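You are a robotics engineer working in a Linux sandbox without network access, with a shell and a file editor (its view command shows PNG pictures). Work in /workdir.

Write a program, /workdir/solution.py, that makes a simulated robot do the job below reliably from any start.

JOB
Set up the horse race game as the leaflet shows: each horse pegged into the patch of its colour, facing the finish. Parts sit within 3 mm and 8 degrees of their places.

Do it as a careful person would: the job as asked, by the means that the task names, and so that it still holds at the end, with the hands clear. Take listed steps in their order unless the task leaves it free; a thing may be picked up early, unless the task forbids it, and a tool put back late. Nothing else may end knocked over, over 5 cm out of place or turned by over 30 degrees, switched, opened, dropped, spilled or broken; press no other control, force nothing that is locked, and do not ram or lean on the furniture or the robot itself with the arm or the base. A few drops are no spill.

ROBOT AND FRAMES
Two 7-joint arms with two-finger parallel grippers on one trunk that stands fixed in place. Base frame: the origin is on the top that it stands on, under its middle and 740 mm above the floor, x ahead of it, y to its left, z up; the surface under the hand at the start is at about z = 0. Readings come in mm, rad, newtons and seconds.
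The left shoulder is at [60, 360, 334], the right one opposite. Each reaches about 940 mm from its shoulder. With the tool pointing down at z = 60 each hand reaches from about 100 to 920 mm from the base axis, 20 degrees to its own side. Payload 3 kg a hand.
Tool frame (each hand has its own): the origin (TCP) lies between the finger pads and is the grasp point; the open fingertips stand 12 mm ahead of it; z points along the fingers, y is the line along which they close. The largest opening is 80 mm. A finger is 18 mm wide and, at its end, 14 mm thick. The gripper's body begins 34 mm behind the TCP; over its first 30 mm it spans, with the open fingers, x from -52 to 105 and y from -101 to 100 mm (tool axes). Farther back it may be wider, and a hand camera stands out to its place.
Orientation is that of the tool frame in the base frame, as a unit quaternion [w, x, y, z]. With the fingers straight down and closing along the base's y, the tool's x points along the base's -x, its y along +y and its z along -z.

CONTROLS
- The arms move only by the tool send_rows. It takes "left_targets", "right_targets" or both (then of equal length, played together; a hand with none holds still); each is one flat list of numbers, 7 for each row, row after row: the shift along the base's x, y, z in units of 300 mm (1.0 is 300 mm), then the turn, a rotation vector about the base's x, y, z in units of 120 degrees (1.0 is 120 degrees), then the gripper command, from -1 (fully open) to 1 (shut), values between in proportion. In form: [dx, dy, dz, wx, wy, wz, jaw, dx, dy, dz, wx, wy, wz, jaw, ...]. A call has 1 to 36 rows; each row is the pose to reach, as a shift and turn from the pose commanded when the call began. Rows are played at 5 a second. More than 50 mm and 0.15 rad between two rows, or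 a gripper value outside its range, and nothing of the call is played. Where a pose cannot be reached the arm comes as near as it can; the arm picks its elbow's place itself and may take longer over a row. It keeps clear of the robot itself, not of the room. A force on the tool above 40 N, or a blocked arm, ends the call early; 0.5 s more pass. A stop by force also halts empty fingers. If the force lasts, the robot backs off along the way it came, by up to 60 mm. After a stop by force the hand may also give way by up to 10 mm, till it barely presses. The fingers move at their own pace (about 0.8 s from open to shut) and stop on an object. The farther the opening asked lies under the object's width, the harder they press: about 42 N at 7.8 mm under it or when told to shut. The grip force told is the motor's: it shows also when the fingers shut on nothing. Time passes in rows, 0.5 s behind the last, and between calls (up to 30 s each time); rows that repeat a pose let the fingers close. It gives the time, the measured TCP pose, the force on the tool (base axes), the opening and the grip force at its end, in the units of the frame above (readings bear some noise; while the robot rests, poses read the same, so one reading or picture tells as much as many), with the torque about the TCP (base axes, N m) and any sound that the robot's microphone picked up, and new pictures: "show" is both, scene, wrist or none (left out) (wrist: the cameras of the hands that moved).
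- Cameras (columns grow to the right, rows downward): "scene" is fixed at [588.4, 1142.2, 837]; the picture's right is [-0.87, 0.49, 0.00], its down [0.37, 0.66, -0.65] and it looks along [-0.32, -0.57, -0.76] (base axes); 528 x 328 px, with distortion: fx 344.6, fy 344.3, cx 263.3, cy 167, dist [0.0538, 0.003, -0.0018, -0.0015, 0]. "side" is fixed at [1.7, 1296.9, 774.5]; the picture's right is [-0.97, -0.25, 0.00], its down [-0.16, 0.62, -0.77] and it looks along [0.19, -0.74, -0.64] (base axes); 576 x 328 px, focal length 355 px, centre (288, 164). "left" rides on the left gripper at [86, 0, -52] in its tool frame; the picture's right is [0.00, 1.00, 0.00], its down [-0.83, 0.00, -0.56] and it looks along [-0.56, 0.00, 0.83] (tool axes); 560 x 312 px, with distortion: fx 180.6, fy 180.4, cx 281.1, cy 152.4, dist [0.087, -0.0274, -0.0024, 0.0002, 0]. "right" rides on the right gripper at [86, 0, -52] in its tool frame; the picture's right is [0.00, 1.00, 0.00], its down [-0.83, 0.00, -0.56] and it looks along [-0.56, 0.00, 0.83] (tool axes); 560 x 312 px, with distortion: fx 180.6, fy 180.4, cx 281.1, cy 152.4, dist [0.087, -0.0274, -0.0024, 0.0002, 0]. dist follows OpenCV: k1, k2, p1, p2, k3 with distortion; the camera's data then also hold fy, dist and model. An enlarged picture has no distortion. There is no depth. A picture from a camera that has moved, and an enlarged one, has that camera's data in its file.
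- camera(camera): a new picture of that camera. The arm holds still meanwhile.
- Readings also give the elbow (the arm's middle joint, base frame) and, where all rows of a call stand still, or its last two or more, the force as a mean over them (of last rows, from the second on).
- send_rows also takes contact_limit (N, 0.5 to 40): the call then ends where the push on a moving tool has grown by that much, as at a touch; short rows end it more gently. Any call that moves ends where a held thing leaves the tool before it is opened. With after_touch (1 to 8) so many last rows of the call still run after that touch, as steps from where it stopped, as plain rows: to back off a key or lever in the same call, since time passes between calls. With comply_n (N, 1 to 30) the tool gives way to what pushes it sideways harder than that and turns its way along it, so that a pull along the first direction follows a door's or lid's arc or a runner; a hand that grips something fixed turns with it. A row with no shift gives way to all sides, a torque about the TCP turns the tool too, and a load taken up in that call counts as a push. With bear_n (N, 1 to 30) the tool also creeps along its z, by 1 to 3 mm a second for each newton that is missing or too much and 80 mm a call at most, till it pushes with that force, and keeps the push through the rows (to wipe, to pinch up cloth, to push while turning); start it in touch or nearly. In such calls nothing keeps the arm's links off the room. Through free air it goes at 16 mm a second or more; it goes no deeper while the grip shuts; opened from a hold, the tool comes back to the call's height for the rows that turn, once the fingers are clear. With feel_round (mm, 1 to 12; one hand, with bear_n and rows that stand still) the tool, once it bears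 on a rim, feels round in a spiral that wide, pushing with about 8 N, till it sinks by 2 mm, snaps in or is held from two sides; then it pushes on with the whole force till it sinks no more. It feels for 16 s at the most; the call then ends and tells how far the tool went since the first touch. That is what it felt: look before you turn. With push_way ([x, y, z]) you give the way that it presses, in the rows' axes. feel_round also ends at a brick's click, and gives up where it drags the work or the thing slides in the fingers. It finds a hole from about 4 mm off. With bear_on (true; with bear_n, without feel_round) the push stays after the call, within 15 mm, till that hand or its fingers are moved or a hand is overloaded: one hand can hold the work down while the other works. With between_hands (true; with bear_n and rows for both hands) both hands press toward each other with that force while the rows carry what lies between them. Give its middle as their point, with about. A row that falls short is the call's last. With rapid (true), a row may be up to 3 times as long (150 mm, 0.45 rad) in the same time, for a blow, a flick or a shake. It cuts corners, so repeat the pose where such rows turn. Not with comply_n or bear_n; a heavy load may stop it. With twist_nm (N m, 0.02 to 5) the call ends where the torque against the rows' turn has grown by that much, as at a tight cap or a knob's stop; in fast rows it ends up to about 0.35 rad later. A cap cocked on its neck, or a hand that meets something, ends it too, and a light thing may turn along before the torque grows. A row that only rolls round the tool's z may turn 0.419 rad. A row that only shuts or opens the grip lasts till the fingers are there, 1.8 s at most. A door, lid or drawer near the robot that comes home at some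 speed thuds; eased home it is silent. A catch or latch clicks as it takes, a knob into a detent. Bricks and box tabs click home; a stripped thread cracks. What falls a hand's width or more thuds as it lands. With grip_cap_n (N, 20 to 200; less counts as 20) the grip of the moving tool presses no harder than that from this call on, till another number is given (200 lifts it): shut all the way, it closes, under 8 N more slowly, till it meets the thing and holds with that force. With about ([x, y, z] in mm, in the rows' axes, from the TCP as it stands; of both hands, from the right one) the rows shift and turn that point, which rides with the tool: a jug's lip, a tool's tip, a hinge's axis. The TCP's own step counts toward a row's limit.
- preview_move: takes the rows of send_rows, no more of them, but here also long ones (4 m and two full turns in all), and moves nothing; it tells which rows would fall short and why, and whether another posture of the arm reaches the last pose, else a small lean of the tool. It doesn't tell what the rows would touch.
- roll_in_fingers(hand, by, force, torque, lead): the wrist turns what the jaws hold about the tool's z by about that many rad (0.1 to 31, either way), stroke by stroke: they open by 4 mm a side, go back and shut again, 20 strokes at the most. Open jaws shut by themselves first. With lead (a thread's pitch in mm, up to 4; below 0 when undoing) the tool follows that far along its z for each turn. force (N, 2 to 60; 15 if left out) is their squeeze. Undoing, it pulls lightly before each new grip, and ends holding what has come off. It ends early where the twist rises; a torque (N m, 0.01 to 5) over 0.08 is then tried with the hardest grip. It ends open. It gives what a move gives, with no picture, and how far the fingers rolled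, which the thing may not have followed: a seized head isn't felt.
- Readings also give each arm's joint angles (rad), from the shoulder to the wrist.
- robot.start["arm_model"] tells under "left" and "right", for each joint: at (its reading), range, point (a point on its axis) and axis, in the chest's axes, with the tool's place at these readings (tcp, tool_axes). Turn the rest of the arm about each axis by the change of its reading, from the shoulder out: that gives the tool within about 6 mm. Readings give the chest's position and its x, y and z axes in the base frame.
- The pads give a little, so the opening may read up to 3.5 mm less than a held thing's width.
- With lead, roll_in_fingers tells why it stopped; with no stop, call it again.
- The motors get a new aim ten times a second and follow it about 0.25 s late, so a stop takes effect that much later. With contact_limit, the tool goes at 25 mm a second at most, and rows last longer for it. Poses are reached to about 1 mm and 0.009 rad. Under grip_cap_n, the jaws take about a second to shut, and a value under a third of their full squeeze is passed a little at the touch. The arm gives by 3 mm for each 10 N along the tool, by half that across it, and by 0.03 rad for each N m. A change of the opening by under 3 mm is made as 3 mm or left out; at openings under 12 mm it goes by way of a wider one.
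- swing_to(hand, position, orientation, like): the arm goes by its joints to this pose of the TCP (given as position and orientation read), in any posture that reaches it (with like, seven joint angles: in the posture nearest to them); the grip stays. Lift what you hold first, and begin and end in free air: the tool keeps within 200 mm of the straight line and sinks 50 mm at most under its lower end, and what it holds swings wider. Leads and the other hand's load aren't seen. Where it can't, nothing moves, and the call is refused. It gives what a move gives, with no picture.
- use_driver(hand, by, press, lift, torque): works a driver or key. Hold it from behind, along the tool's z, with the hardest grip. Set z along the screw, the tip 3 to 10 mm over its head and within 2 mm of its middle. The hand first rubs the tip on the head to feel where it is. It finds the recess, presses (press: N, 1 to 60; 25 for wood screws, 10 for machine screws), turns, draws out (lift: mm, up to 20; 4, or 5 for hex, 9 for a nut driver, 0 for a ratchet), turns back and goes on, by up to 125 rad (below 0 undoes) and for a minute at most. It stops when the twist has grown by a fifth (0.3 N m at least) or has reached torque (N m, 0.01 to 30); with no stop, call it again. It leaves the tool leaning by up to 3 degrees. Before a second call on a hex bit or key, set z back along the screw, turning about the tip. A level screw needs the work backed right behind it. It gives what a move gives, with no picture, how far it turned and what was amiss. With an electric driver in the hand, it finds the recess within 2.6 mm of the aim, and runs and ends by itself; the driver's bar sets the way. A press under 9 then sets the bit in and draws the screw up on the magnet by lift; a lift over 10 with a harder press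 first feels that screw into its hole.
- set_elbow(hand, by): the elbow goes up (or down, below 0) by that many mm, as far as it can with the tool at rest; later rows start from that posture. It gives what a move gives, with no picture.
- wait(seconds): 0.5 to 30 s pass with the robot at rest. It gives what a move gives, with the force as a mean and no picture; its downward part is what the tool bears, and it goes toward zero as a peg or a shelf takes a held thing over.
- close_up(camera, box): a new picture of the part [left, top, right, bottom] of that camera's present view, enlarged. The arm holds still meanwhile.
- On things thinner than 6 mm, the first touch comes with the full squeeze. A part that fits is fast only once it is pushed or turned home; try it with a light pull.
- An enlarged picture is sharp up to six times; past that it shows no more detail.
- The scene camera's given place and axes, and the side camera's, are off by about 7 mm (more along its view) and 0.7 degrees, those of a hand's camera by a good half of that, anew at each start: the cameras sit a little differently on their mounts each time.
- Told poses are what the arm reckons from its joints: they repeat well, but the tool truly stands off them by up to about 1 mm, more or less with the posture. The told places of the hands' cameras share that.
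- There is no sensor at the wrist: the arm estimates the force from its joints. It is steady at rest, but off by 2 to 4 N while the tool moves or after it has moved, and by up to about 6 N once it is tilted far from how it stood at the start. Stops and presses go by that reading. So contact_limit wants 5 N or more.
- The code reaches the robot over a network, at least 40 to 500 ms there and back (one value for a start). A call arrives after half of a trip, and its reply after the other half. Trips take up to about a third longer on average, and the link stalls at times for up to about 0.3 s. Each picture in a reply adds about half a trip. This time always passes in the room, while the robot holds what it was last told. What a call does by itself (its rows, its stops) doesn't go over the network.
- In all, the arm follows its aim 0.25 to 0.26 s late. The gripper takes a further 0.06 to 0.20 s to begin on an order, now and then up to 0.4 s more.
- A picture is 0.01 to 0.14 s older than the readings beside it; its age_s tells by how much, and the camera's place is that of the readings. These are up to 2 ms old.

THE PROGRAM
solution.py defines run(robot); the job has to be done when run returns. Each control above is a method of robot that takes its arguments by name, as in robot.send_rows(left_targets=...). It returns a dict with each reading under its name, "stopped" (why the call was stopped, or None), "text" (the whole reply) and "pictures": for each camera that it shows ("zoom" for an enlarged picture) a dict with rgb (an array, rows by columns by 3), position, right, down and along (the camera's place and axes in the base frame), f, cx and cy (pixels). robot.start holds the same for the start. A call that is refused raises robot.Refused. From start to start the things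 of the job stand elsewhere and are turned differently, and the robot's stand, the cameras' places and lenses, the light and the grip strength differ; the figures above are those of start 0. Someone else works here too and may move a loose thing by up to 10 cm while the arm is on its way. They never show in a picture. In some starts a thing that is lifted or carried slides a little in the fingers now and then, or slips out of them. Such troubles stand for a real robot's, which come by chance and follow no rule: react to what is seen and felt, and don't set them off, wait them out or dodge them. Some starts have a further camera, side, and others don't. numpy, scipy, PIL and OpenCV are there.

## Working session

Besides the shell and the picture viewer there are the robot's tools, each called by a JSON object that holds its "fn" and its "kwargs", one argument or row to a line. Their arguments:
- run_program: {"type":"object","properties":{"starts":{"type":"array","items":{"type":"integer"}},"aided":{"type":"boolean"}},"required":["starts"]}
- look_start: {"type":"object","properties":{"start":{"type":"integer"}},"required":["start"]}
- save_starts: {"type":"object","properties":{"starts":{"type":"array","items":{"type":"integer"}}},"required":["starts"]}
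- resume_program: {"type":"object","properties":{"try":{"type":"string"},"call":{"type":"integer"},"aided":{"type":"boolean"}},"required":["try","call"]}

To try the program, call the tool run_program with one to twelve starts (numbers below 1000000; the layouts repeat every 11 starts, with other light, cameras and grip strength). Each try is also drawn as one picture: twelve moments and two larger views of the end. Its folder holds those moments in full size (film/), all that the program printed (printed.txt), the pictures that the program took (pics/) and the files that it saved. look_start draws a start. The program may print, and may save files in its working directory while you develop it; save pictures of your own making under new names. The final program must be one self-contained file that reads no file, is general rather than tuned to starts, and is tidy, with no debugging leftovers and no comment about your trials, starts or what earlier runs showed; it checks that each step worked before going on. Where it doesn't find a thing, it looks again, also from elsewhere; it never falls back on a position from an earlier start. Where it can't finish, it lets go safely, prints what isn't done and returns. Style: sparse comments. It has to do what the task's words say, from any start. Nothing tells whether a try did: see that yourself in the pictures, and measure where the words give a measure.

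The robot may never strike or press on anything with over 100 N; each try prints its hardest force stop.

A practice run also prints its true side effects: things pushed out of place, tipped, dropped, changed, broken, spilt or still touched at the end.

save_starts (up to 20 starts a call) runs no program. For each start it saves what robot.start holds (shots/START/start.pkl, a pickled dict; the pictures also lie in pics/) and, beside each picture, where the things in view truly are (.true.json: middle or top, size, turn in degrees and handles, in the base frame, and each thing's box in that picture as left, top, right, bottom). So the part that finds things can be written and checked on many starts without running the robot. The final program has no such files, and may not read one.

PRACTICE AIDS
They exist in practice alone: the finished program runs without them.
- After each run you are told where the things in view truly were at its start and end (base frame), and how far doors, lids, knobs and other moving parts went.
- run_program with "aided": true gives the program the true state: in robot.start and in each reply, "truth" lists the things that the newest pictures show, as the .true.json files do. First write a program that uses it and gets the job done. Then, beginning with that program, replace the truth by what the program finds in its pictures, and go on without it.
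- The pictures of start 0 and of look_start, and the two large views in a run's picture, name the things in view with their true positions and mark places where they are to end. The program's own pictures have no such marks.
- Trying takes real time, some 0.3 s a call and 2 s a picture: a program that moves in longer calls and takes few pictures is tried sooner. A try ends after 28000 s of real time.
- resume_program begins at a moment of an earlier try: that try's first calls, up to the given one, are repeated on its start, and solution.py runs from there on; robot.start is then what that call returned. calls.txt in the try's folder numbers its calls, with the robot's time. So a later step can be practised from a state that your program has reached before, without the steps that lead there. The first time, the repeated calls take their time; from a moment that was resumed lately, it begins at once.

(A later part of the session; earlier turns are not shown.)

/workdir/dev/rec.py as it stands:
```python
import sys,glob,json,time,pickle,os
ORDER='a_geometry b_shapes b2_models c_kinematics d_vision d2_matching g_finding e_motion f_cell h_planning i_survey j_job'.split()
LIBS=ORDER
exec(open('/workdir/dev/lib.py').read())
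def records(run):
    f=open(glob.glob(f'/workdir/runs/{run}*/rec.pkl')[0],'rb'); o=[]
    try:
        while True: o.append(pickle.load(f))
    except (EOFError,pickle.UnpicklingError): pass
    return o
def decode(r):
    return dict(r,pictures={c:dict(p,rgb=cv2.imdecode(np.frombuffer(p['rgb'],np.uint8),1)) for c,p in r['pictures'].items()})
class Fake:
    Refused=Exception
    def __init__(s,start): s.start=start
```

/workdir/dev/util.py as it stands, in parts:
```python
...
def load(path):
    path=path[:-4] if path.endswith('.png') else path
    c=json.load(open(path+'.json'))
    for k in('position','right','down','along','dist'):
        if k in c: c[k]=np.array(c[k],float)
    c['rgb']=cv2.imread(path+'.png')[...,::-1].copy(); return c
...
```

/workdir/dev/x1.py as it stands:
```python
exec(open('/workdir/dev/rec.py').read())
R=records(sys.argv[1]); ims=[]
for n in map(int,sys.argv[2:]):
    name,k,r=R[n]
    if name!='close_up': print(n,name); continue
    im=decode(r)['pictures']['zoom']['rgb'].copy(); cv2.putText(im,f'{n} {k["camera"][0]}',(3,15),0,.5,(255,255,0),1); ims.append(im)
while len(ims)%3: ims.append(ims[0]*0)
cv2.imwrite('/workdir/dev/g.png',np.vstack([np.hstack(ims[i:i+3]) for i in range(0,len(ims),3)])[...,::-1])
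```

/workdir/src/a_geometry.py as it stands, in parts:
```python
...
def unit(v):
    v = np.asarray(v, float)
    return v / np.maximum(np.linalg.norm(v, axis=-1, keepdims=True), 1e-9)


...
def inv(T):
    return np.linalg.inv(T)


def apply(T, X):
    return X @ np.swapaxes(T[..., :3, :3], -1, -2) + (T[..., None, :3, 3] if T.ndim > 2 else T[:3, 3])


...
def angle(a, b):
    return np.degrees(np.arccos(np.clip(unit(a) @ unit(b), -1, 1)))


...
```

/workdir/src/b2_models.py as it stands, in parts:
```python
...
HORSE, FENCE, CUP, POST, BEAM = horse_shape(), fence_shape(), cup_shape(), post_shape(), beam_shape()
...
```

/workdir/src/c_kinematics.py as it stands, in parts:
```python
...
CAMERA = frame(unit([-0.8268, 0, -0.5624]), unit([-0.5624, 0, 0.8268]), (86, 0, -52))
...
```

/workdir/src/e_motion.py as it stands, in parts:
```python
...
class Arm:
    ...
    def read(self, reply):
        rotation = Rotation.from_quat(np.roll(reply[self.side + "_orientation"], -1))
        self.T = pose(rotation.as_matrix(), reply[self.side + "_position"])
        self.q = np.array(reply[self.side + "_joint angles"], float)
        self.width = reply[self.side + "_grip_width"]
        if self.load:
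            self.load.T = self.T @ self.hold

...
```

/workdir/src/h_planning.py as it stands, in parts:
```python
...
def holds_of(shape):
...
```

```bash
cd /workdir; ls shots | head -40; python - <<'E'
import json,glob
for s in range(11):
    names={}
    for f in glob.glob(f'/workdir/shots/{s}/pics/*.true.json'):
        d=json.load(open(f)); d=d if isinstance(d,list) else d.get('things',d)
        for t in d: names[t['name']]=t
    print(s,[(n,t.get('centre') or t.get('top'),t.get('size')) for n,t in names.items() if not any(k in n for k in('horse','fence','post','cup'))])
E
```

```text
0
1
10
2
3
4
5
6
7
8
9
0 [('race track board', [319.0, 469.0, 11.0], [360.0, 272.0, 22.0]), ('finish beam', [349.0, 103.0, 13.0], [16.0, 268.0, 26.0]), ('vanilla ring donut', [399.0, 14.0, 18.0], [54.0, 51.0, 26.0])]
1 [('race track board', [361.0, 276.0, 11.0], [360.0, 272.0, 22.0]), ('finish beam', [347.0, -110.0, 13.0], [16.0, 268.0, 26.0]), ('race game leaflet', [620.0, 269.0, 133.0], [420.0, 193.0, 265.0])]
2 [('race track board', [335.0, 180.0, 11.0], [360.0, 272.0, 22.0]), ('finish beam', [332.0, -210.0, 13.0], [16.0, 268.0, 26.0]), ('race game leaflet', [608.0, 142.0, 133.0], [420.0, 193.0, 265.0])]
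3 [('race track board', [333.0, 36.0, 11.0], [360.0, 272.0, 22.0]), ('finish beam', [357.0, -355.0, 13.0], [16.0, 268.0, 26.0]), ('race game leaflet', [615.0, 16.0, 133.0], [420.0, 193.0, 265.0])]
4 [('race track board', [310.0, 385.0, 11.0], [360.0, 272.0, 22.0]), ('finish beam', [274.0, -6.0, 13.0], [16.0, 268.0, 26.0]), ('vanilla ring donut', [399.0, -86.0, 18.0], [54.0, 51.0, 26.0])]
5 [('race track board', [343.0, 383.0, 11.0], [360.0, 272.0, 22.0]), ('finish beam', [271.0, -6.0, 13.0], [16.0, 268.0, 26.0])]
6 [('race track board', [325.0, 272.0, 11.0], [360.0, 272.0, 22.0]), ('finish beam', [466.0, -113.0, 13.0], [16.0, 268.0, 26.0])]
7 [('race track board', [335.0, 380.0, 11.0], [360.0, 272.0, 22.0]), ('finish beam', [335.0, -4.0, 13.0], [16.0, 268.0, 26.0]), ('race game leaflet', [607.0, 381.0, 133.0], [420.0, 193.0, 265.0])]
8 [('race track board', [341.0, -512.0, 11.0], [360.0, 272.0, 22.0]), ('finish beam', [375.0, -908.0, 13.0], [16.0, 268.0, 26.0])]
9 [('race track board', [339.0, 478.0, 11.0], [360.0, 272.0, 22.0]), ('finish beam', [389.0, 87.0, 13.0], [16.0, 268.0, 26.0]), ('vanilla ring donut', [399.0, 14.0, 18.0], [54.0, 51.0, 26.0])]
10 [('race track board', [318.0, -27.0, 11.0], [360.0, 272.0, 22.0]), ('finish beam', [273.0, -408.0, 13.0], [16.0, 268.0, 26.0]), ('race game leaflet', [605.0, 28.0, 133.0], [420.0, 193.0, 265.0])]
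```

```bash
cd /workdir; awk '$1>=236 && $1<=300' runs/044_start7/log.txt | cut -c1-250 | head -70; cat runs/044_start7/printed.txt | head -30
```

```text
 237  557.4  203    closed True 13.9 14
 243  572.2  204     gauge 0.69 0.63 0.68 0.68 0.68 0.64 0.64 0.67 n8 0.69  [0.2 0.1 0.7] [-0.2 -0.1 -0.2] tilt 53.3 | true [-0.2 -0.2  0.2] yaw 93.0 tilt 53
 243  572.2  204  plan post [388.2 308.2 188.8] 2.5 [l c2.5 tilt45 roll-0 at[-0.  1. 57.] w15+7]
 243  572.2  204   place
 244  572.2  204   REFUSED swing_to left [213.6 263.6 184.3] it found no way there; nothing moved
 247  579.3  205   REFUSED swing_to left [213.6 263.6 339.3] it found no way there; nothing moved
 254  592.1  205     gauge 0.70 0.70 0.70 0.70 0.59 0.62 0.63 0.68 n8 0.70  [0.3 0.2 0.8] [-0.3  0.  -0.3] tilt 0.1 | true [ 0.1  0.6 -0. ] yaw 52.0 tilt 0
 254  592.1  205     fit aim board 0.70 [-0.3 -0.5  0.2 -0.  -0.  -0.1] yaw -89.9 tilt 0.0 | true [ 0.7  0.5 -0.2] yaw -90.0 tilt 0
 256  596.2  206     gauge 0.68 0.67 0.68 0.68 0.58 0.64 0.65 0.70 n8 0.70  [0.4 0.2 0.7] [-0.3  0.  -0.3] tilt 0.1 | true [ 0.6 -0.3  0.1] yaw 52.0 tilt 0
 256  596.2  206     fit aim board 0.68 [ 0.1 -0.2  0.2  0.  -0.  -0. ] yaw -89.9 tilt 0.0 | true [ 0.6  0.6 -0.2] yaw -90.0 tilt 0
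 257  599.5  206    rows l 7 [213.6 264.4  79.3] F [ 1.1 -0.2 -0.5] w 13.9  the force on the tool changed by as much as was a
 258  599.5  206     gauge 0.71 0.79 0.71 0.65 0.64 0.41 0.40 n7 0.79 SLID [-6.2 -0.2 -7.8] [-0.1 -8.8 -0.1] tilt 8.9 | true [-4.5  1.1 -1. ] yaw 52.0 tilt 0
 258  599.5  206    INSERT False 0.5 [0.2 0.2 0.4]
 259  602.0  206  plan post [217.2 262.7 121.1] 3.5 [l c3.5 tilt54 roll-0 at[ 0. -1. 57.] w15+7]
 259  602.0  206   place
 262  604.0  206     gauge 0.79 0.80 0.63 0.32 0.63 0.66 0.62 0.30 n8 0.80  [ 0.3 -0.  -0.1] [-0.   0.1 -0. ] tilt 0.1 | true [-3.3  3.  -1.3] yaw 37.0 tilt 9
 262  604.0  206     fit aim board 0.76 [ 0.1  0.4  0.3  0.  -0.   0.1] yaw -89.8 tilt 0.0 | true [ 0.5  0.2 -0.3] yaw -90.0 tilt 0
 264  608.2  206     gauge 0.79 0.79 0.76 0.32 0.58 0.77 0.79 0.55 n8 0.79  [ 0.4 -0.1 -0.1] [-0.   0.1 -0. ] tilt 0.1 | true [-4.3  2.4 -0. ] yaw 38.0 tilt 9
 264  608.2  206     fit aim board 0.76 [-0.   0.1  0.1  0.  -0.  -0. ] yaw -89.8 tilt 0.0 | true [ 0.6  0.1 -0.1] yaw -90.0 tilt 0
 265  611.0  206    rows l 7 [211.9 265.4  88.9] F [ 1.7  0.5 -0.4] w 13.9  the force on the tool changed by as much as was a
 266  620.5  206    rows l 2 [207.7 267.7  79.3] F [ 0.4  1.2 -0.6] w 13.9  it sank and bears again, or is held from two side
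 267  620.5  207     gauge 0.76 0.35 0.35 0.47 0.56 0.61 0.54 n7 0.76  [ 0.2 -0.5 -0.3] [0.2 0.1 0.3] tilt 2.0 | true [-5.1  3.3  0.1] yaw 38.0 tilt 13
 267  620.5  207    INSERT True 2.0 [-4.3  2.4  1.5]
 270  624.3  207     seat post False True 0.44 0.42 | true [-72.8   3.5 -52. ] yaw 113.0 tilt 92
 270  624.3  207 HUNT post
 275  629.2  207 tour [array([328.7, 448.8, 380. ])]
 280  634.8  208 tour [array([426.8, 162.9, 357.8])]
 280  634.8  208     seat post False False 0.09 0.09 | true [-72.8   3.5 -52. ] yaw 113.0 tilt 92
 280  634.8  209    search post [(1.0, 140, 266, 8), (1.0, 140, 266, 8), (0.69, 131, 263, 8), (0.65, 152, 271, 8)]
 280  634.8  209 stock; missing [] True
 280  634.8  209  found post [139.6 265.9   8. ] tilt 92 0 | true [ 0.4  1.1 -0. ] yaw 113.0 tilt 92
 280  634.8  209 HALT in place the post is not down
 280  634.8  229  plan post [139.6 265.9   8. ] NO WAY
 280  634.8  229 MAKE ROOM post [139.6 265.9   8. ]
 280  634.8  233   hindrance []
 280  634.8  266 SHOVE post [139.6 265.9   8. ] right tilt 30 [172.1 278.7  32.8] [  2.7 -29.9   0. ]
 288  683.2  267     fit inspect post 0.67 [ 0.9  1.1 -0.2  0.  -0.1 -0.3] yaw -69.8 tilt 91.7 | true [-0.5  0.   0.2] yaw 113.0 tilt 92
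 290  689.8  267    rows r 5 [173.7 280.2  32.4] F [-1.5 -1.   1.9] w 0.0  the force on the tool changed by as much as was a
 292  693.6  267   shoved to [141.9 235.9   8. ] | true [-2.9 26.1 -0. ] yaw -80.0 tilt 92
 292  693.6  267 HUNT post
 297  696.8  267 tour [array([331.2,  51.2, 374.6])]
Setback: the fence slipped out
Setback: the post slipped out
Setback: the post slipped out
Setback: the post is not down
Setback: there is no way to bring the post to its place
Setback: there is no way to bring the post to its place
Setback: the posts are not up
Setback: the posts are not up
Setback: the posts are not up
Setback: there is no way to bring the post to its place
Setback: there is no way to bring the post to its place
Setback: there is no way to bring the post to its place
Setback: the posts are not up
Setback: the posts are not up
Setback: the posts are not up
Setback: there is no way to bring the post to its place
Setback: there is no way to bring the post to its place
Setback: there is no way to bring the post to its place
Setback: the posts are not up
Setback: the posts are not up
Setback: the posts are not up
Setback: there is no way to bring the post to its place
Setback: there is no way to bring the post to its place
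Setback: there is no way to bring the post to its place
Setback: the posts are not up
Setback: the posts are not up
Setback: the posts are not up
Setback: there is no way to bring the post to its place
Setback: there is no way to bring the post to its place
Setback: there is no way to bring the post to its place
```

```bash
cd /workdir; python dev/x1.py 044_start7 243 254 256 258 262 267; cat src/d_vision.py
```

```text
# ---------------------------------------------------------------- seeing

def ramp(value, start, end):
    return np.clip((value - start) / (end - start), 0, 1)


def colour_cast(rgb):
    """The camera's gain for each colour, from the grey things that fill most of a picture."""
    tone = np.log(rgb.reshape(-1, 3)[::7] + 1.0)
    tone = tone[(tone.min(1) > 3.7) & (tone.max(1) < 5.45)]
    tone, cast = tone - tone.mean(1, keepdims=True), np.zeros(3)
    for radius in (.25, .12, .06):
        cast = np.median(np.vstack([tone[np.linalg.norm(tone - cast, axis=1) < radius], cast]), 0)
    return np.exp(cast).astype(np.float32)


class View:
    def __init__(self, picture, cast=1, mount=EYE, blockers=()):
        axes = np.column_stack([picture[k] for k in ("right", "down", "along")])
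        self.told = pose(Rotation.from_matrix(axes).as_matrix(), picture["position"])
        self.tool, self.blockers = self.told @ inv(CAMERA), list(blockers)
        self.f, self.principal = picture["f"], np.array([picture["cx"], picture["cy"]])
        self.size = np.array(picture["rgb"].shape[1::-1])
        self.rgb = cv2.GaussianBlur(picture["rgb"].astype(np.float32) / cast, (0, 0), .7)
        tone = np.log(self.rgb + 14)
        grey = tone.mean(2, keepdims=True)
        self.tone = grey + 2 * (tone - grey)
        self.remount(mount)

    def remount(self, mount):
        self.T = self.told @ mount
        self.eye = self.T[:3, 3]

    def project(self, X):
        d = (X - self.eye) @ self.T[:3, :3]
        return d[..., :2] / np.maximum(d[..., 2:], 1e-3) * self.f + self.principal

    def shows(self, X, blockers=()):
        uv = self.project(X)
        inside = ((uv > 2) & (uv < self.size - 3)).all(-1)
        inside[inside] = ~hidden(self.blockers + list(blockers), X[inside], self.eye)
        return inside

    def sample(self, image, uv):
        uv = np.clip(uv, -1, 2000).astype(np.float32)
        return cv2.remap(image, uv[..., 0], uv[..., 1], cv2.INTER_LINEAR, borderMode=cv2.BORDER_REPLICATE)


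def visible_lines(shape, T, view, blockers, most):
    eye = apply(inv(T), view.eye)
    lines = shape.lines(eye)
    keep = np.flatnonzero(view.shows(apply(T, lines[0] + .5 * lines[2]), blockers))
    keep = keep[np.linspace(0, len(keep) - 1, min(len(keep), most)).astype(int)]
    keep = keep[~shape.shades(lines[0][keep] + .55 * lines[2][keep], eye)]
    return [column[keep] for column in lines]


def probe_lines(lines, T, view, spread):
    """Searches across each edge: its direction, its offset in mm, its weight and how well it is borne out."""
    X, tangent, _, _, polarity = lines
    across = unit(np.cross(tangent, X - apply(inv(T), view.eye)))
    uv = view.project(apply(T, X))
    normal = unit(view.project(apply(T, X + .1 * tangent)) - uv)[:, ::-1] * [1, -1]
    scale = dot(view.project(apply(T, X + .1 * across)) - uv, normal) * 10
    normal, scale = normal * np.sign(scale)[:, None], np.abs(scale) + 1e-6
    sigma = np.maximum(spread * scale, .8)
    pitch = np.maximum(.8, sigma / 3.2)[:, None]
    steps = np.arange(-10, 11) * pitch
    profile = view.sample(view.tone, uv[:, None] + steps[..., None] * normal[:, None])
    change = profile[:, 2:] - profile[:, :-2]
    strength = np.where(polarity[:, None] != 0, (-polarity[:, None] * change.mean(2)).clip(0), np.sqrt((change ** 2).mean(2)))
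    before, peak, after = strength[:, :-2], strength[:, 1:-1], strength[:, 2:]
    is_peak = (peak > before) & (peak >= after)
    offset = is_peak * (steps[:, 2:-2] + pitch * .5 * (before - after) / np.minimum(before - 2 * peak + after, -1e-6))
    weight = is_peak * peak ** 2 / (peak ** 2 + .01) * np.exp(-.5 * (offset / sigma[:, None]) ** 2)
    support = weight.max(1)
    weight = weight ** 2 * np.sqrt(peak)
    return across, dot(weight, offset) / (weight.sum(1) + 1e-9) / scale, support * (spread * scale / sigma) ** 2, support


def on_level(shape, T, give=.02):
    """The slack of a thing that rests on a level top."""
    return 30, 30, give, give / 3, give / 3, .02 if shape.is_round and abs(T[2, 2]) > .9 else 30


def refine(shape, T, views, slack, axes=None, spreads=(2.5, 1.5, .8, .4), blockers=(), most=500):
    """Fits the shape's edges to the pictures: its pose, and how well the edges, those of its ends too, are borne out.

    Slack is how far (mm, degrees) it may leave T along the axes.
    """
    base = pose(np.eye(3) if axes is None else axes[:3, :3], apply(T, shape.centre))
    stiffness = np.diag(1 / (np.array(slack) * np.repeat([1, np.pi / 180], 3)) ** 2)
    change, start = np.zeros(6), inv(base) @ T
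    for spread in spreads:
        lines = [visible_lines(shape, T, view, blockers, most) for view in views]
        seen = [(found, view) for found, view in zip(lines, views) if len(found[0]) > 5]
        for _ in range(3):
            normal, pull, local = stiffness.copy(), -stiffness @ change, inv(base) @ T
            for found, view in seen:
                across, offset, weight, _ = probe_lines(found, T, view, spread)
                across = across @ local[:3, :3].T
                slope = np.hstack([across, np.cross(apply(local, found[0]) - change[:3], across)])
                weight = weight * np.where(found[3], 1, .5) / (2 * spread) ** 2
                normal += slope.T * weight @ slope
                pull += slope.T * weight @ offset
            change += 1.3 * np.linalg.solve(normal, pull)
            T = base @ twist(change) @ start
    probes = [np.column_stack(probe_lines(found, T, view, .4))[found[3]] for found, view in seen]
    lengthwise, support = np.vstack(probes + [np.zeros((8, 6))])[:, [0, 5]].T
    return T, min(support.mean(), .22 + (support @ lengthwise ** 2 + .05) / (lengthwise @ lengthwise + .5))


def misfit(shape, T, view, blockers):
    """How many of the shape's tells the picture belies, and how many it shows."""
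    _, tells, limit = FLIPS[shape]
    X, normals, eye = shape.skin[tells != 0], shape.normals[tells != 0], apply(inv(T), view.eye)
    shown = view.shows(apply(T, X + .5 * normals), blockers) & ~shape.shades(X + .55 * normals, eye)
    weight = shown * ramp(dot(normals, unit(eye - X)), .15, 1)
    rgb = view.sample(view.rgb, view.project(apply(T, X + np.arange(-3, 4)[:, None, None] * X_AXIS * (shape is BEAM)))) + 5
    paleness = ramp(rgb.min(-1) / rgb.max(-1), limit - .06, limit + .06)
    return np.array([(np.abs(paleness - (tells[tells != 0] > 0)) @ weight).min(), weight.sum()])


def right_way_up(shape, T, views, blockers):
    """T itself, or the same outline upside down if the colours clearly speak for that."""
    if shape not in FLIPS or not views:
        return T
    flipped = T @ FLIPS[shape].T
    (wrong, shown), (still_wrong, then_shown) = (sum(misfit(shape, P, view, blockers) for view in views) for P in (T, flipped))
    return flipped if still_wrong < min(wrong - 3 - shown / 12, 1 + then_shown / 4) else T


def lock_on_board(view, board):
    """The board's pose as the picture has it, tried from ever farther round the given one, and its support."""
    fits = []
    for reach in (13, 26):
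        if not fits or fits[0][1] < .6:
            fits += [refine(BOARD, board @ shift(*offset), [view], [30] * 6, spreads=(6, 4, 2.5, 1.5, .8, .4, .4), most=900)
                     for offset in lattice(*[span(-reach, reach, 13)] * 2)]
            fits.sort(key=lambda fit: -fit[1])
    return fits[0]


def calibrate(views, board, give):
    """The camera's true place on its hand and the board's pose, which may shift by give; None if the pictures don't tell."""
    fits = [(view, *lock_on_board(view, board)) for view in views]
    pairs = [(view, T) for view, T, support in fits if support > .5]
    corners = lattice((-70, 70), (-60, 60), (0,))
    leeway = np.array([4, 4, 4, .008, .008, .008, give, give, .5, .001, .001, give / 300])

    def gaps(v):
        true = apply(board @ twist(v[6:]), corners)
        return np.array([apply(view.told @ twist(v[:6]) @ inv(view.told) @ T, corners) - true for view, T in pairs])

    while len(pairs) >= (2 if give > 1 else 1):
        v = least_squares(lambda v: np.append(gaps(v), v / leeway), np.zeros(12), loss="soft_l1").x
        errors = np.linalg.norm(gaps(v), axis=-1).mean(1)
        if errors.max() < 4:
            return twist(v[:6]), board @ twist(v[6:])
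        del pairs[errors.argmax()]
    return None
```

View /workdir/dev/g.png

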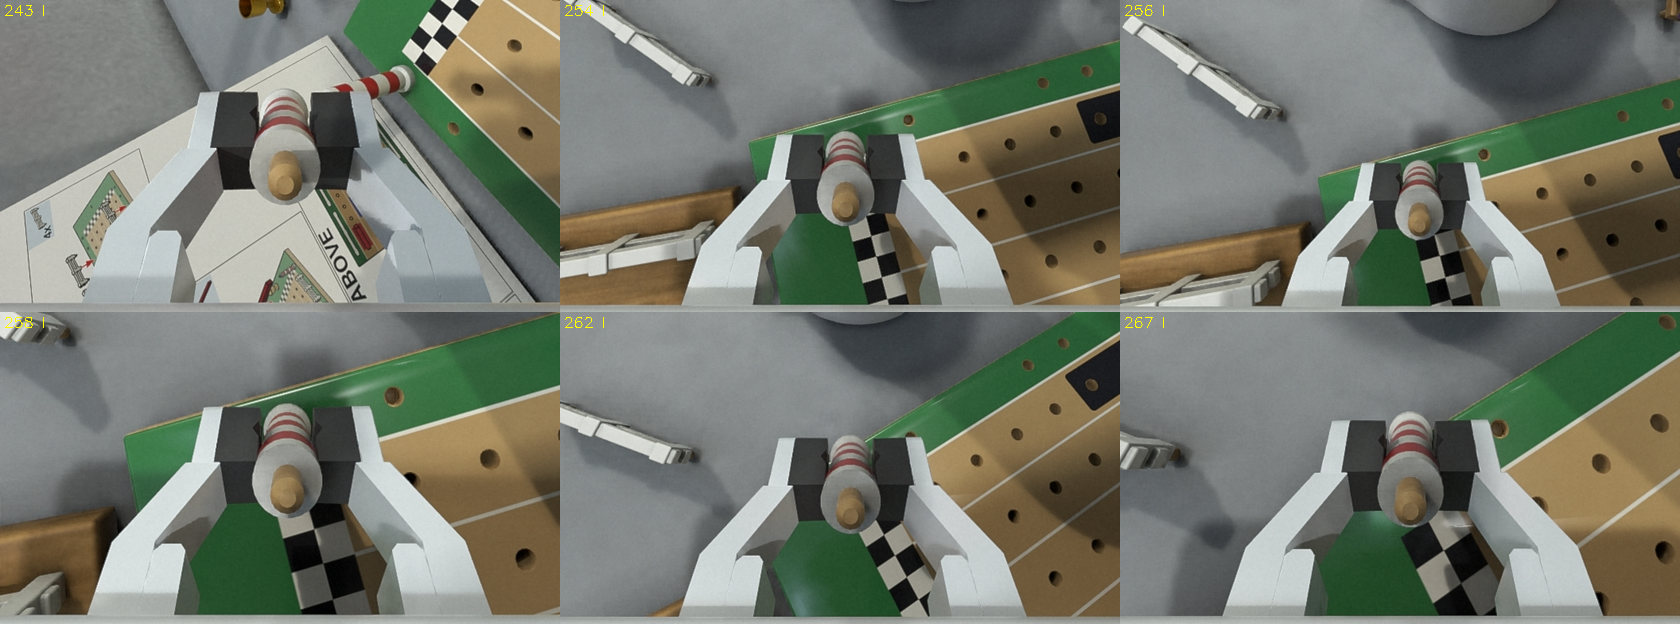

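```bash
cd /workdir; grep -h "plan post" runs/04[0-2]_*/log.txt runs/03[5-9]_*/log.txt | grep -o "tilt[0-9]*" | sort | uniq -c | sort -k1 -n -r | head -20; grep -l "plan post.*tilt\(4\|5\|6\)[0-9]" runs/04[0-2]_*/log.txt; grep -h "plan post.*tilt\(4\|5\|6\)[0-9]" runs/04[0-2]_*/log.txt | cut -c1-200 | head; echo; grep -h "plan cup" runs/04[0-2]_*/log.txt | grep -o "tilt[0-9]*" | sort | uniq -c | sort -k1 -n -r | head
python - <<'E'
exec(open('/workdir/dev/st.py').read())
for shape in (POST,CUP):
    hs=holds_of(shape); print(len(hs))
    seen=set()
    for h in hs:
        ray=unit(apply(h.T,shape.centre)-CAMERA[:3,3]); a=angle(ray,h.T[:3,2])
        tilt=round(np.degrees(np.arctan2(-h.T[0,2],-h.T[2,2])))
        if min(a,180-a)<32: print('  ',tilt,inv(h.T)[:3,3].round(),round(a),round(h.cost,1),end=';')
    print()
E
```

```text
     99 tilt0
     52 tilt15
     13 tilt30
     10 tilt45
      3 tilt1
      1 tilt32
      1 tilt21
      1 tilt17
runs/041_start990/log.txt
runs/042_start1001/log.txt
runs/042_start999/log.txt
 409  732.9  216  plan post [458.5 250.2  60. ] 2.8 [r c1.1 tilt45 roll-0 at[ 0.  0. 57.] w14+14] [r c1.7 tilt45 roll0 at[ 0.  0. 57.] w14+7]
 417  772.9  217  plan post [458.5 251.9 117.9] 1.8 [r c1.8 tilt45 roll0 at[-2. -0. 58.] w15+7]
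 507  970.5  365  plan post [458.8 203.8  58. ] 2.9 [r c1.1 tilt45 roll-0 at[ 0.  0. 57.] w14+14] [r c1.7 tilt45 roll0 at[ 0.  0. 57.] w14+7]
 529  996.1  427  plan post [457.8 251.1  60. ] 2.9 [r c1.1 tilt45 roll0 at[ 0.  0. 57.] w14+14] [r c1.8 tilt45 roll0 at[ 0.  0. 57.] w14+7]
 537 1035.3  427  plan post [458.  252.8 118.1] 1.8 [r c1.8 tilt45 roll-0 at[-1.  0. 57.] w15+7]
 456  738.1  239  plan post [408.7 232.6  57.4] 1.7 [r c0.3 tilt21 roll2 at[-0.  0. 46.] w14+14] [r c1.4 tilt45 roll0 at[-0.  0. 46.] w14+7]
 467  785.4  240  plan post [409.1 233.8 118. ] 1.4 [r c1.4 tilt45 roll0 at[-0. -1. 46.] w15+7]

     31 tilt0
     16 tilt15
     12 tilt30
      6 tilt60
      4 tilt1
      3 tilt27
      2 tilt3
      2 tilt2
247
   150 [ 0.  0. 18.] 24 0.5;   150 [-2.  0. 14.] 22 0.8;   135 [-0.  0. 18.] 12 0.5;   120 [ 0.  0. 18.] 1 0.5;   120 [-4.  0. 16.] 3 0.8;   120 [-7.  0. 14.] 4 1.6;   105 [ 0.  0. 18.] 14 0.5;   105 [-4.  0. 17.] 15 0.8;   105 [-8.  0. 16.] 17 1.6;   90 [ 0.  0. 18.] 26 0.5;   90 [-4.  0. 18.] 28 0.8;   90 [-8.  0. 18.] 30 1.6;   -45 [ 3.  0. 21.] 166 0.8;   -45 [ 6.  0. 24.] 168 1.6;   -60 [ 0.  0. 18.] 179 0.5;   -60 [ 4.  0. 20.] 176 0.8;   -60 [ 7.  0. 22.] 174 1.6;   -75 [-0.  0. 18.] 160 0.5;   -75 [ 4.  0. 19.] 157 0.8;   -75 [ 8.  0. 20.] 155 1.6;   150 [-4.  0. 25.] 24 1.3;   135 [ 0.  0. 32.] 13 0.2;   135 [-3.  0. 29.] 11 0.5;   135 [-6.  0. 26.] 9 1.3;   120 [ 0.  0. 32.] 1 0.2;   120 [-4.  0. 30.] 3 0.5;   120 [-7.  0. 28.] 5 1.3;   105 [ 0.  0. 32.] 15 0.2;   105 [-4.  0. 31.] 17 0.5;   105 [-8.  0. 30.] 19 1.3;   90 [ 0.  0. 32.] 29 0.2;   90 [-4.  0. 32.] 32 0.5;   -45 [-0.  0. 32.] 165 0.2;   -45 [ 3.  0. 35.] 168 0.5;   -45 [ 6.  0. 38.] 170 1.3;   -60 [-0.  0. 32.] 179 0.2;   -60 [ 4.  0. 34.] 177 0.5;   -60 [ 7.  0. 36.] 175 1.3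;   -75 [-0.  0. 32.] 163 0.2;   -75 [ 4.  0. 33.] 161 0.5;   -75 [ 8.  0. 34.] 159 1.3;   135 [ 0.  0. 46.] 15 0.0;   135 [-3.  0. 43.] 13 0.3;   135 [-6.  0. 40.] 11 1.1;   120 [-0.  0. 46.] 1 0.0;   120 [-4.  0. 44.] 4 0.3;   120 [-7.  0. 42.] 6 1.1;   105 [ 0.  0. 46.] 18 0.0;   105 [-4.  0. 45.] 20 0.3;   105 [-8.  0. 44.] 22 1.1;   -30 [ 2.  0. 50.] 155 0.3;   -30 [ 4.  0. 53.] 157 1.1;   -45 [-0.  0. 46.] 167 0.0;   -45 [ 3.  0. 49.] 169 0.3;   -45 [ 6.  0. 52.] 171 1.1;   -60 [-0.  0. 46.] 179 0.0;   -60 [ 4.  0. 48.] 177 0.3;   -60 [ 7.  0. 50.] 175 1.1;   -75 [ 0.  0. 46.] 165 0.0;   -75 [ 4.  0. 47.] 163 0.3;   -75 [ 8.  0. 48.] 161 1.1;   -90 [-0.  0. 46.] 151 0.0;   -90 [ 4.  0. 46.] 149 0.3;   135 [-0.  0. 57.] 17 0.0;   135 [-3.  0. 54.] 14 0.3;   135 [-6.  0. 51.] 12 1.1;   120 [ 0.  0. 57.] 1 0.0;   120 [-4.  0. 55.] 4 0.3;   120 [-7.  0. 53.] 6 1.1;   105 [-0.  0. 57.] 20 0.0;   105 [-4.  0. 56.] 22 0.3;   105 [-8.  0. 55.] 24 1.1;   -30 [-0.  0. 57.] 156 0.0;   -30 [ 2.  0. 61.] 157 0.3;   -30 [ 4.  0. 64.] 159 1.1;   -45 [-0.  0. 57.] 168 0.0;   -45 [ 3.  0. 60.] 170 0.3;   -45 [ 6.  0. 63.] 172 1.1;   -60 [-0.  0. 57.] 179 0.0;   -60 [ 4.  0. 59.] 177 0.3;   -60 [ 7.  0. 61.] 176 1.1;   -75 [-0.  0. 57.] 166 0.0;   -75 [ 4.  0. 58.] 165 0.3;   -75 [ 8.  0. 59.] 163 1.1;   -90 [-0.  0. 57.] 154 0.0;   -90 [ 4.  0. 57.] 152 0.3;   -90 [ 8.  0. 57.] 150 1.1;   135 [-0.  0. 67.] 19 0.3;   135 [-3.  0. 64.] 16 0.6;   135 [-6.  0. 61.] 14 1.4;   120 [-0.  0. 67.] 2 0.3;   120 [-4.  0. 65.] 5 0.6;   120 [-7.  0. 63.] 7 1.4;   105 [ 0.  0. 67.] 23 0.3;   105 [-4.  0. 66.] 25 0.6;   105 [-8.  0. 65.] 27 1.4;   -15 [ 2.  0. 75.] 148 1.4;   -30 [-0.  0. 67.] 157 0.3;   -30 [ 2.  0. 71.] 159 0.6;   -30 [ 4.  0. 74.] 160 1.4;   -45 [-0.  0. 67.] 169 0.3;   -45 [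 3.  0. 70.] 171 0.6;   -45 [ 6.  0. 73.] 172 1.4;   -60 [ 0.  0. 67.] 179 0.3;   -60 [ 4.  0. 69.] 177 0.6;   -60 [ 7.  0. 71.] 176 1.4;   -75 [ 0.  0. 67.] 167 0.3;   -75 [ 4.  0. 68.] 166 0.6;   -75 [ 8.  0. 69.] 164 1.4;   -90 [-0.  0. 67.] 156 0.3;   -90 [ 4.  0. 67.] 154 0.6;   -90 [ 8.  0. 67.] 152 1.4;
115
   150 [-4.  0. 25.] 29 1.1;   135 [ 0.  0. 32.] 17 0.0;   135 [-3.  0. 29.] 14 0.3;   135 [-6.  0. 26.] 12 1.1;   120 [ 0.  0. 32.] 1 0.0;   120 [-4.  0. 30.] 4 0.3;   120 [-7.  0. 28.] 6 1.1;   105 [ 0.  0. 32.] 19 0.0;   105 [-4.  0. 31.] 22 0.3;   105 [-8.  0. 30.] 24 1.1;   -30 [-0.  0. 32.] 155 0.0;   -30 [ 2.  0. 36.] 157 0.3;   -30 [ 4.  0. 39.] 159 1.1;   -45 [-0.  0. 32.] 168 0.0;   -45 [ 3.  0. 35.] 170 0.3;   -45 [ 6.  0. 38.] 171 1.1;   -60 [-0.  0. 32.] 179 0.0;   -60 [ 4.  0. 34.] 177 0.3;   -60 [ 7.  0. 36.] 176 1.1;   -75 [-0.  0. 32.] 166 0.0;   -75 [ 4.  0. 33.] 164 0.3;   -75 [ 8.  0. 34.] 163 1.1;   -90 [-0.  0. 32.] 153 0.0;   -90 [ 4.  0. 32.] 151 0.3;   -90 [ 8.  0. 32.] 150 1.1;   150 [0. 0. 2.] 26 0.5;   150 [-2.  0. -2.] 24 0.8;   150 [-4.  0. -5.] 22 1.6;   135 [0. 0. 2.] 12 0.5;   135 [-3.  0. -1.] 10 0.8;   135 [-6.  0. -4.] 9 1.6;   120 [0. 0. 2.] 1 0.5;   120 [-4.  0. -0.] 3 0.8;   120 [-7.  0. -2.] 5 1.6;   105 [0. 0. 2.] 14 0.5;   105 [-4.  0.  1.] 16 0.8;   105 [-8.  0. -0.] 18 1.6;   90 [0. 0. 2.] 28 0.5;   90 [-4.  0.  2.] 30 0.8;   90 [-8.  0.  2.] 31 1.6;   -30 [4. 0. 9.] 152 1.6;   -45 [6. 0. 8.] 169 1.6;   -60 [-0.  0.  2.] 179 0.5;   -60 [4. 0. 4.] 176 0.8;   -60 [7. 0. 6.] 174 1.6;   -75 [-0.  0.  2.] 161 0.5;   -75 [4. 0. 3.] 159 0.8;   -75 [8. 0. 4.] 157 1.6;
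```

```bash
cd /workdir; python - <<'E'
exec(open('/workdir/dev/st.py').read())
R=records('044_start8')
import re
for n,e in enumerate(R):
    if n and isinstance(e[2],dict):
        r=e[2]
        if r.get('stopped') and ('40' in str(r['stopped']) or 'as was asked' not in str(r['stopped'])): print(n,e[0],{k:v for k,v in e[1].items() if 'targets' not in k},str(r['stopped'])[:200], r['right_position'],r['right_force'])
E
awk '$1>=288 && $1<=480' runs/044_start8/log.txt | grep -v "tour\|gauge\|seat \|search\|stock" | cut -c1-200 | head -120
```

```text
145 send_rows {'bear_n': 10, 'feel_round': 3, 'push_way': [0, 0, -1]} stopped in row 2 (right hand): it sank and bears again, or is held from two sides; the commanded pose is now the measured one [465.6, -387.2, 51.7] [0.4, 2.0, 1.6]
324 send_rows {'contact_limit': 18} stopped in row 3 (right hand): the force on the tool passed its limit at 40 N (the readings are from after the stop); the commanded pose is now the measured one [358.2, -717.1, 28.5] [-0.8, 2.9, 0.3]
 288  566.8  252    rows r 13 [ 404.4 -712.9   25.7] F [0.3 3.1 0.9] w 0.0  the force on the tool changed by as much as was a
 290  568.9  252   shoved to [ 397.  -726.8    8. ] | true [-0.  -0.2 -0. ] yaw -90.0 tilt 92
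 290  568.9  252 HUNT post
 300  574.5  274    tumbled post [(0.92, 396, -727, 10, 93), (0.92, 396, -727, 10, 93), (0.92, 396, -727, 10, 93), (0.92, 396, -727, 11, 93)]
 300  574.5  274  found post [ 395.8 -727.1   10.4] tilt 93 0 | true [ 1.2  0.1 -2.4] yaw -90.0 tilt 92
 300  574.5  282  plan post [ 395.8 -727.1   10.4] NO WAY
 300  574.5  282 MAKE ROOM post [ 395.8 -727.1   10.4]
 300  574.5  284   hindrance []
 300  574.5  292 SHOVE cup [ 475.5 -751.3   11.7] right tilt 15 [ 483.3 -692.2   16.9] [  -4.3 -117.9    0. ]
 304  608.5  292     fit inspect cup 0.68 [ 0.8 -0.1 -0.7 -0.1 -0.  -0.1] yaw -176.1 tilt 87.1 | true [-0.3  0.4  0.9] yaw 51.0 tilt 87
 307  615.5  292    rows r 6 [ 482.7 -713.7   17.3] F [ 1.8  4.  -2. ] w 0.0  the force on the tool changed by as much as was a
 309  617.7  292   shoved to [ 474.5 -772.9   11.7] | true [-0.5 15.9 -0.7] yaw 16.0 tilt 87
 309  617.7  292 HUNT cup
 317  623.3  307    tumbled cup [(0.8, 474, -756, 7, 87), (0.79, 474, -756, 8, 87), (0.79, 474, -756, 7, 88), (0.79, 474, -756, 8, 85)]
 317  623.3  307  found cup [ 474.2 -755.7    7.4] tilt 87 0 | true [-0.2 -1.3  3.6] yaw 16.0 tilt 87
 317  623.3  316  plan post [ 395.8 -727.1   10.4] NO WAY
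 317  623.3  316 MAKE ROOM post [ 395.8 -727.1   10.4]
 317  623.3  317   hindrance []
 317  623.3  325 SHOVE post [ 395.8 -727.1   10.4] right tilt 20 [ 393.6 -722.2   31.9] [-260.    32.4    0. ]
 321  659.5  325     fit inspect post 0.63 [ 1.6 -0.  -0.9 -0.  -0.  -0.3] yaw 92.7 tilt 93.3 | true [-0.4  0.1 -1.5] yaw -90.0 tilt 92
 323  664.7  325    rows r 5 [ 395.7 -722.3   29.9] F [0.6 1.5 0.5] w 0.0  the force on the tool changed by as much as was a
 324  667.4  325    rows r 12 [ 358.2 -717.1   28.5] F [-0.8  2.9  0.3] w 0.0  the force on the tool passed its limit at 40 N (t
 325  668.7  325   shoved to [ 358.3 -721.9   10.4] | true [13.7 -4.1 -2.4] yaw -87.0 tilt 92
 325  668.7  325 HUNT post
 335  674.9  347    tumbled post [(0.94, 370, -725, 10, 94), (0.94, 370, -725, 10, 93), (0.93, 370, -725, 10, 94), (0.93, 370, -725, 10, 93)]
 335  674.9  347  found post [ 369.9 -725.2    9.7] tilt 94 0 | true [ 2.1 -0.8 -1.7] yaw -87.0 tilt 92
 335  674.9  356  plan post [ 369.9 -725.2    9.7] NO WAY
 335  674.9  356 MAKE ROOM post [ 369.9 -725.2    9.7]
 335  674.9  358   hindrance []
 335  674.9  366 SHOVE post [ 369.9 -725.2    9.7] right tilt 15 [ 428.4 -719.2   26.9] [-262.    -1.8    0. ]
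 339  709.6  366     fit inspect post 0.58 [ 2.1  0.  -0.3 -0.  -0.   0.1] yaw -90.4 tilt 93.5 | true [ 0.  -0.9 -1.4] yaw -87.0 tilt 92
 344  728.2  366   shoved to [ 108.2 -726.5    9.7] | true [ 7.8 -0.5 -1.7] yaw -88.0 tilt 92
 344  728.2  366 HUNT post
 354  733.9  369  found post [ 116.6 -726.5    8. ] tilt 92 0 | true [-0.6 -0.5 -0. ] yaw -88.0 tilt 92
 354  733.9  392  plan post [ 116.6 -726.5    8. ] NO WAY
 354  733.9  401  plan post [ 544.  -213.3    8. ] NO WAY
 354  733.9  401 MAKE ROOM post [ 116.6 -726.5    8. ]
 354  733.9  402   hindrance []
 354  733.9  414   pick
 358  768.0  414     fit inspect fence 0.63 [ 1.2 -1.3  0.2 -0.   0.  -0.2] yaw 30.3 tilt 0.0 | true [-0.   0.7 -0.2] yaw 31.0 tilt 0
 358  768.0  414     fit inspect fence 0.45 [ 0.5  3.4  0.3 -0.  -0.  -1.9] yaw 30.0 tilt 0.0 | true [0.4 0.4 9.7] yaw 31.0 tilt 0
 360  772.9  414    closed True 8.0 8
 362  774.2  415 SET ASIDE
 366  786.2  417    rows r 3 [ 410.4 -103.5   28.3] F [-0.3  0.9  0.4] w 8.0  the force on the tool changed by as much as was a
 368  788.5  417 HUNT fence
 378  795.1  423  found fence [ 386.2 -100.2   20. ] tilt 0 0 | true [-0.2  0.2 -0. ] yaw 171.0 tilt 0
 378  795.1  431  plan post [ 116.6 -726.5    8. ] 12.4 [r c0.4 tilt2 roll-0 at[-8.  0. 57.] w14+14] <meet [ 384. -427.  183.] w14> <meet [ 300. -391.  183.] w14> [r c0.1 tilt15 roll0 at[ 0.  0. 57.] 
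 378  795.1  440  plan post [ 544.  -213.3    8. ] NO WAY
 378  795.1  440   pick
 383  823.1  440     fit inspect post 0.70 [ 0.5 -0.1 -0.5 -0.   0.1  0. ] yaw 90.2 tilt 91.7 | true [-1.  -0.4  0.5] yaw -88.0 tilt 92
 385  827.8  440    closed True 12.8 14
 387  829.1  446  plan post [ 117.1 -724.8   67.7] 10.8 <meet [ 499. -410.  183.] w14> <meet [ 300. -391.  183.] w14> [r c0.1 tilt15 roll0 at[ 0.  0. 57.] w14+7]
 387  829.1  446   hand_over
 397  847.9  447     fit hand_over post 0.73 [-1.1 -1.3 -0.8 -0.1 -0.3 -0.3] yaw 119.9 tilt 117.4 | true [0.5 0.6 1. ] yaw -83.0 tilt 117
 399  853.1  447    closed True 13.9 14
 403  860.9  447 SET ASIDE
 409  875.4  451 HUNT post
 419  882.8  453  found post [521.7 -20.2   8. ] tilt 92 0 | true [ 0.3 -0.8 -0. ] yaw 84.0 tilt 92
 419  882.8  461  plan post [ 544.  -213.3    8. ] NO WAY
 419  882.8  466  plan post [521.7 -20.2   8. ] 7.8 [l c0.8 tilt17 roll0 at[-8.  0. 34.] w14+14] <meet [ 390. -396.  179.] w14> [r c0.1 tilt15 roll0 at[-0.  0. 67.] w14+7]
 419  882.8  466   pick
 423  901.4  466     fit inspect post 0.70 [-0.3  0.1 -0.2  0.   0.1 -0. ] yaw 83.6 tilt 91.7 | true [ 0.6 -0.9  0.2] yaw 84.0 tilt 92
 425  906.3  466    closed True 13.0 14
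 427  907.6  470  plan post [521.6 -21.1  67.9] 5.7 <meet [ 390. -396.  179.] w14> [r c0.1 tilt15 roll0 at[-0.  0. 67.] w14+7]
 427  907.6  470   hand_over
 434  919.9  470     fit hand_over post 0.78 [ 0.8  0.5  0.4 -0.5 -0.  -0. ] yaw -90.2 tilt 34.4 | true [-0.6 -0.  -0.2] yaw 5.0 tilt 34
 436  925.1  470    closed True 13.9 14
 441  933.5  471  plan post [ 391.6 -404.4  178.1] 0.1 [r c0.1 tilt15 roll0 at[ 0. -0. 67.] w15+7]
 441  933.5  471   place
 444  940.4  471     fit aim board 0.81 [ 1.1 -0.1 -0.2 -0.   0.   0. ] yaw -92.1 tilt 0.0 | true [-0.9 -0.5  0.2] yaw -92.0 tilt 0
 446  943.7  471     fit aim board 0.82 [ 0.3  0.2  0.1  0.   0.  -0. ] yaw -92.1 tilt 0.0 | true [-1.1 -0.7 -0.1] yaw -92.0 tilt 0
 447  946.5  471    rows r 7 [ 459.9 -631.    89. ] F [0.3 1.4 0.7] w 13.9  the force on the tool changed by as much as was a
 448  946.5  472    INSERT True -0.0 [ 0.4 -0.2 -0.1]
 451  949.4  472 ===  post [ 116. -122.    0.]
 451  949.4  483  plan post [ 544.  -213.3    8. ] NO WAY
 451  949.4  483 MAKE ROOM post [ 544.  -213.3    8. ]
 451  949.4  485   hindrance []
 451  949.4  495 SHOVE post [ 544.  -213.3    8. ] right tilt 0 [ 477.7 -231.6   15. ] [52.1 14.3  0. ]
 456  982.7  495     fit inspect post 0.71 [ 1.3  0.7 -0.1 -0.   0.1 -0.2] yaw 99.0 tilt 91.7 | true [-0.3  0.6  0.1] yaw -78.0 tilt 92
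 461  993.0  495   shoved to [ 595.7 -198.7    8. ] | true [-4.7 -3.3 -0. ] yaw -82.0 tilt 92
 461  993.0  495 HUNT post
 469  999.2  497  found post [ 590.4 -202.5    8. ] tilt 92 0 | true [ 0.6  0.5 -0. ] yaw -82.0 tilt 92
 469  999.2  502  plan post [ 590.4 -202.5    8. ] 9.8 [l c1.3 tilt2 roll-0 at[-8.  0. 46.] w14+14] <meet [ 300. -396.  182.] w14> [r c0.2 tilt15 roll0 at[-2.  0. 75.] w14+7]
 469  999.2  502   pick
 476 1018.5  503     fit inspect post 0.70 [-0.1  1.  -0.4 -0.   0.1  0. ] yaw 95.1 tilt 91.7 | true [ 0.7 -0.5  0.4] yaw -82.0 tilt 92
 478 1023.1  503    closed True 12.8 14
 480 1024.4  508  plan post [ 590.4 -203.    68.1] 7.1 <meet [ 295. -398.  185.] w14> [r c0.2 tilt15 roll0 at[ 1.  0. 71.] w14+7]
 480 1024.4  508   hand_over
```

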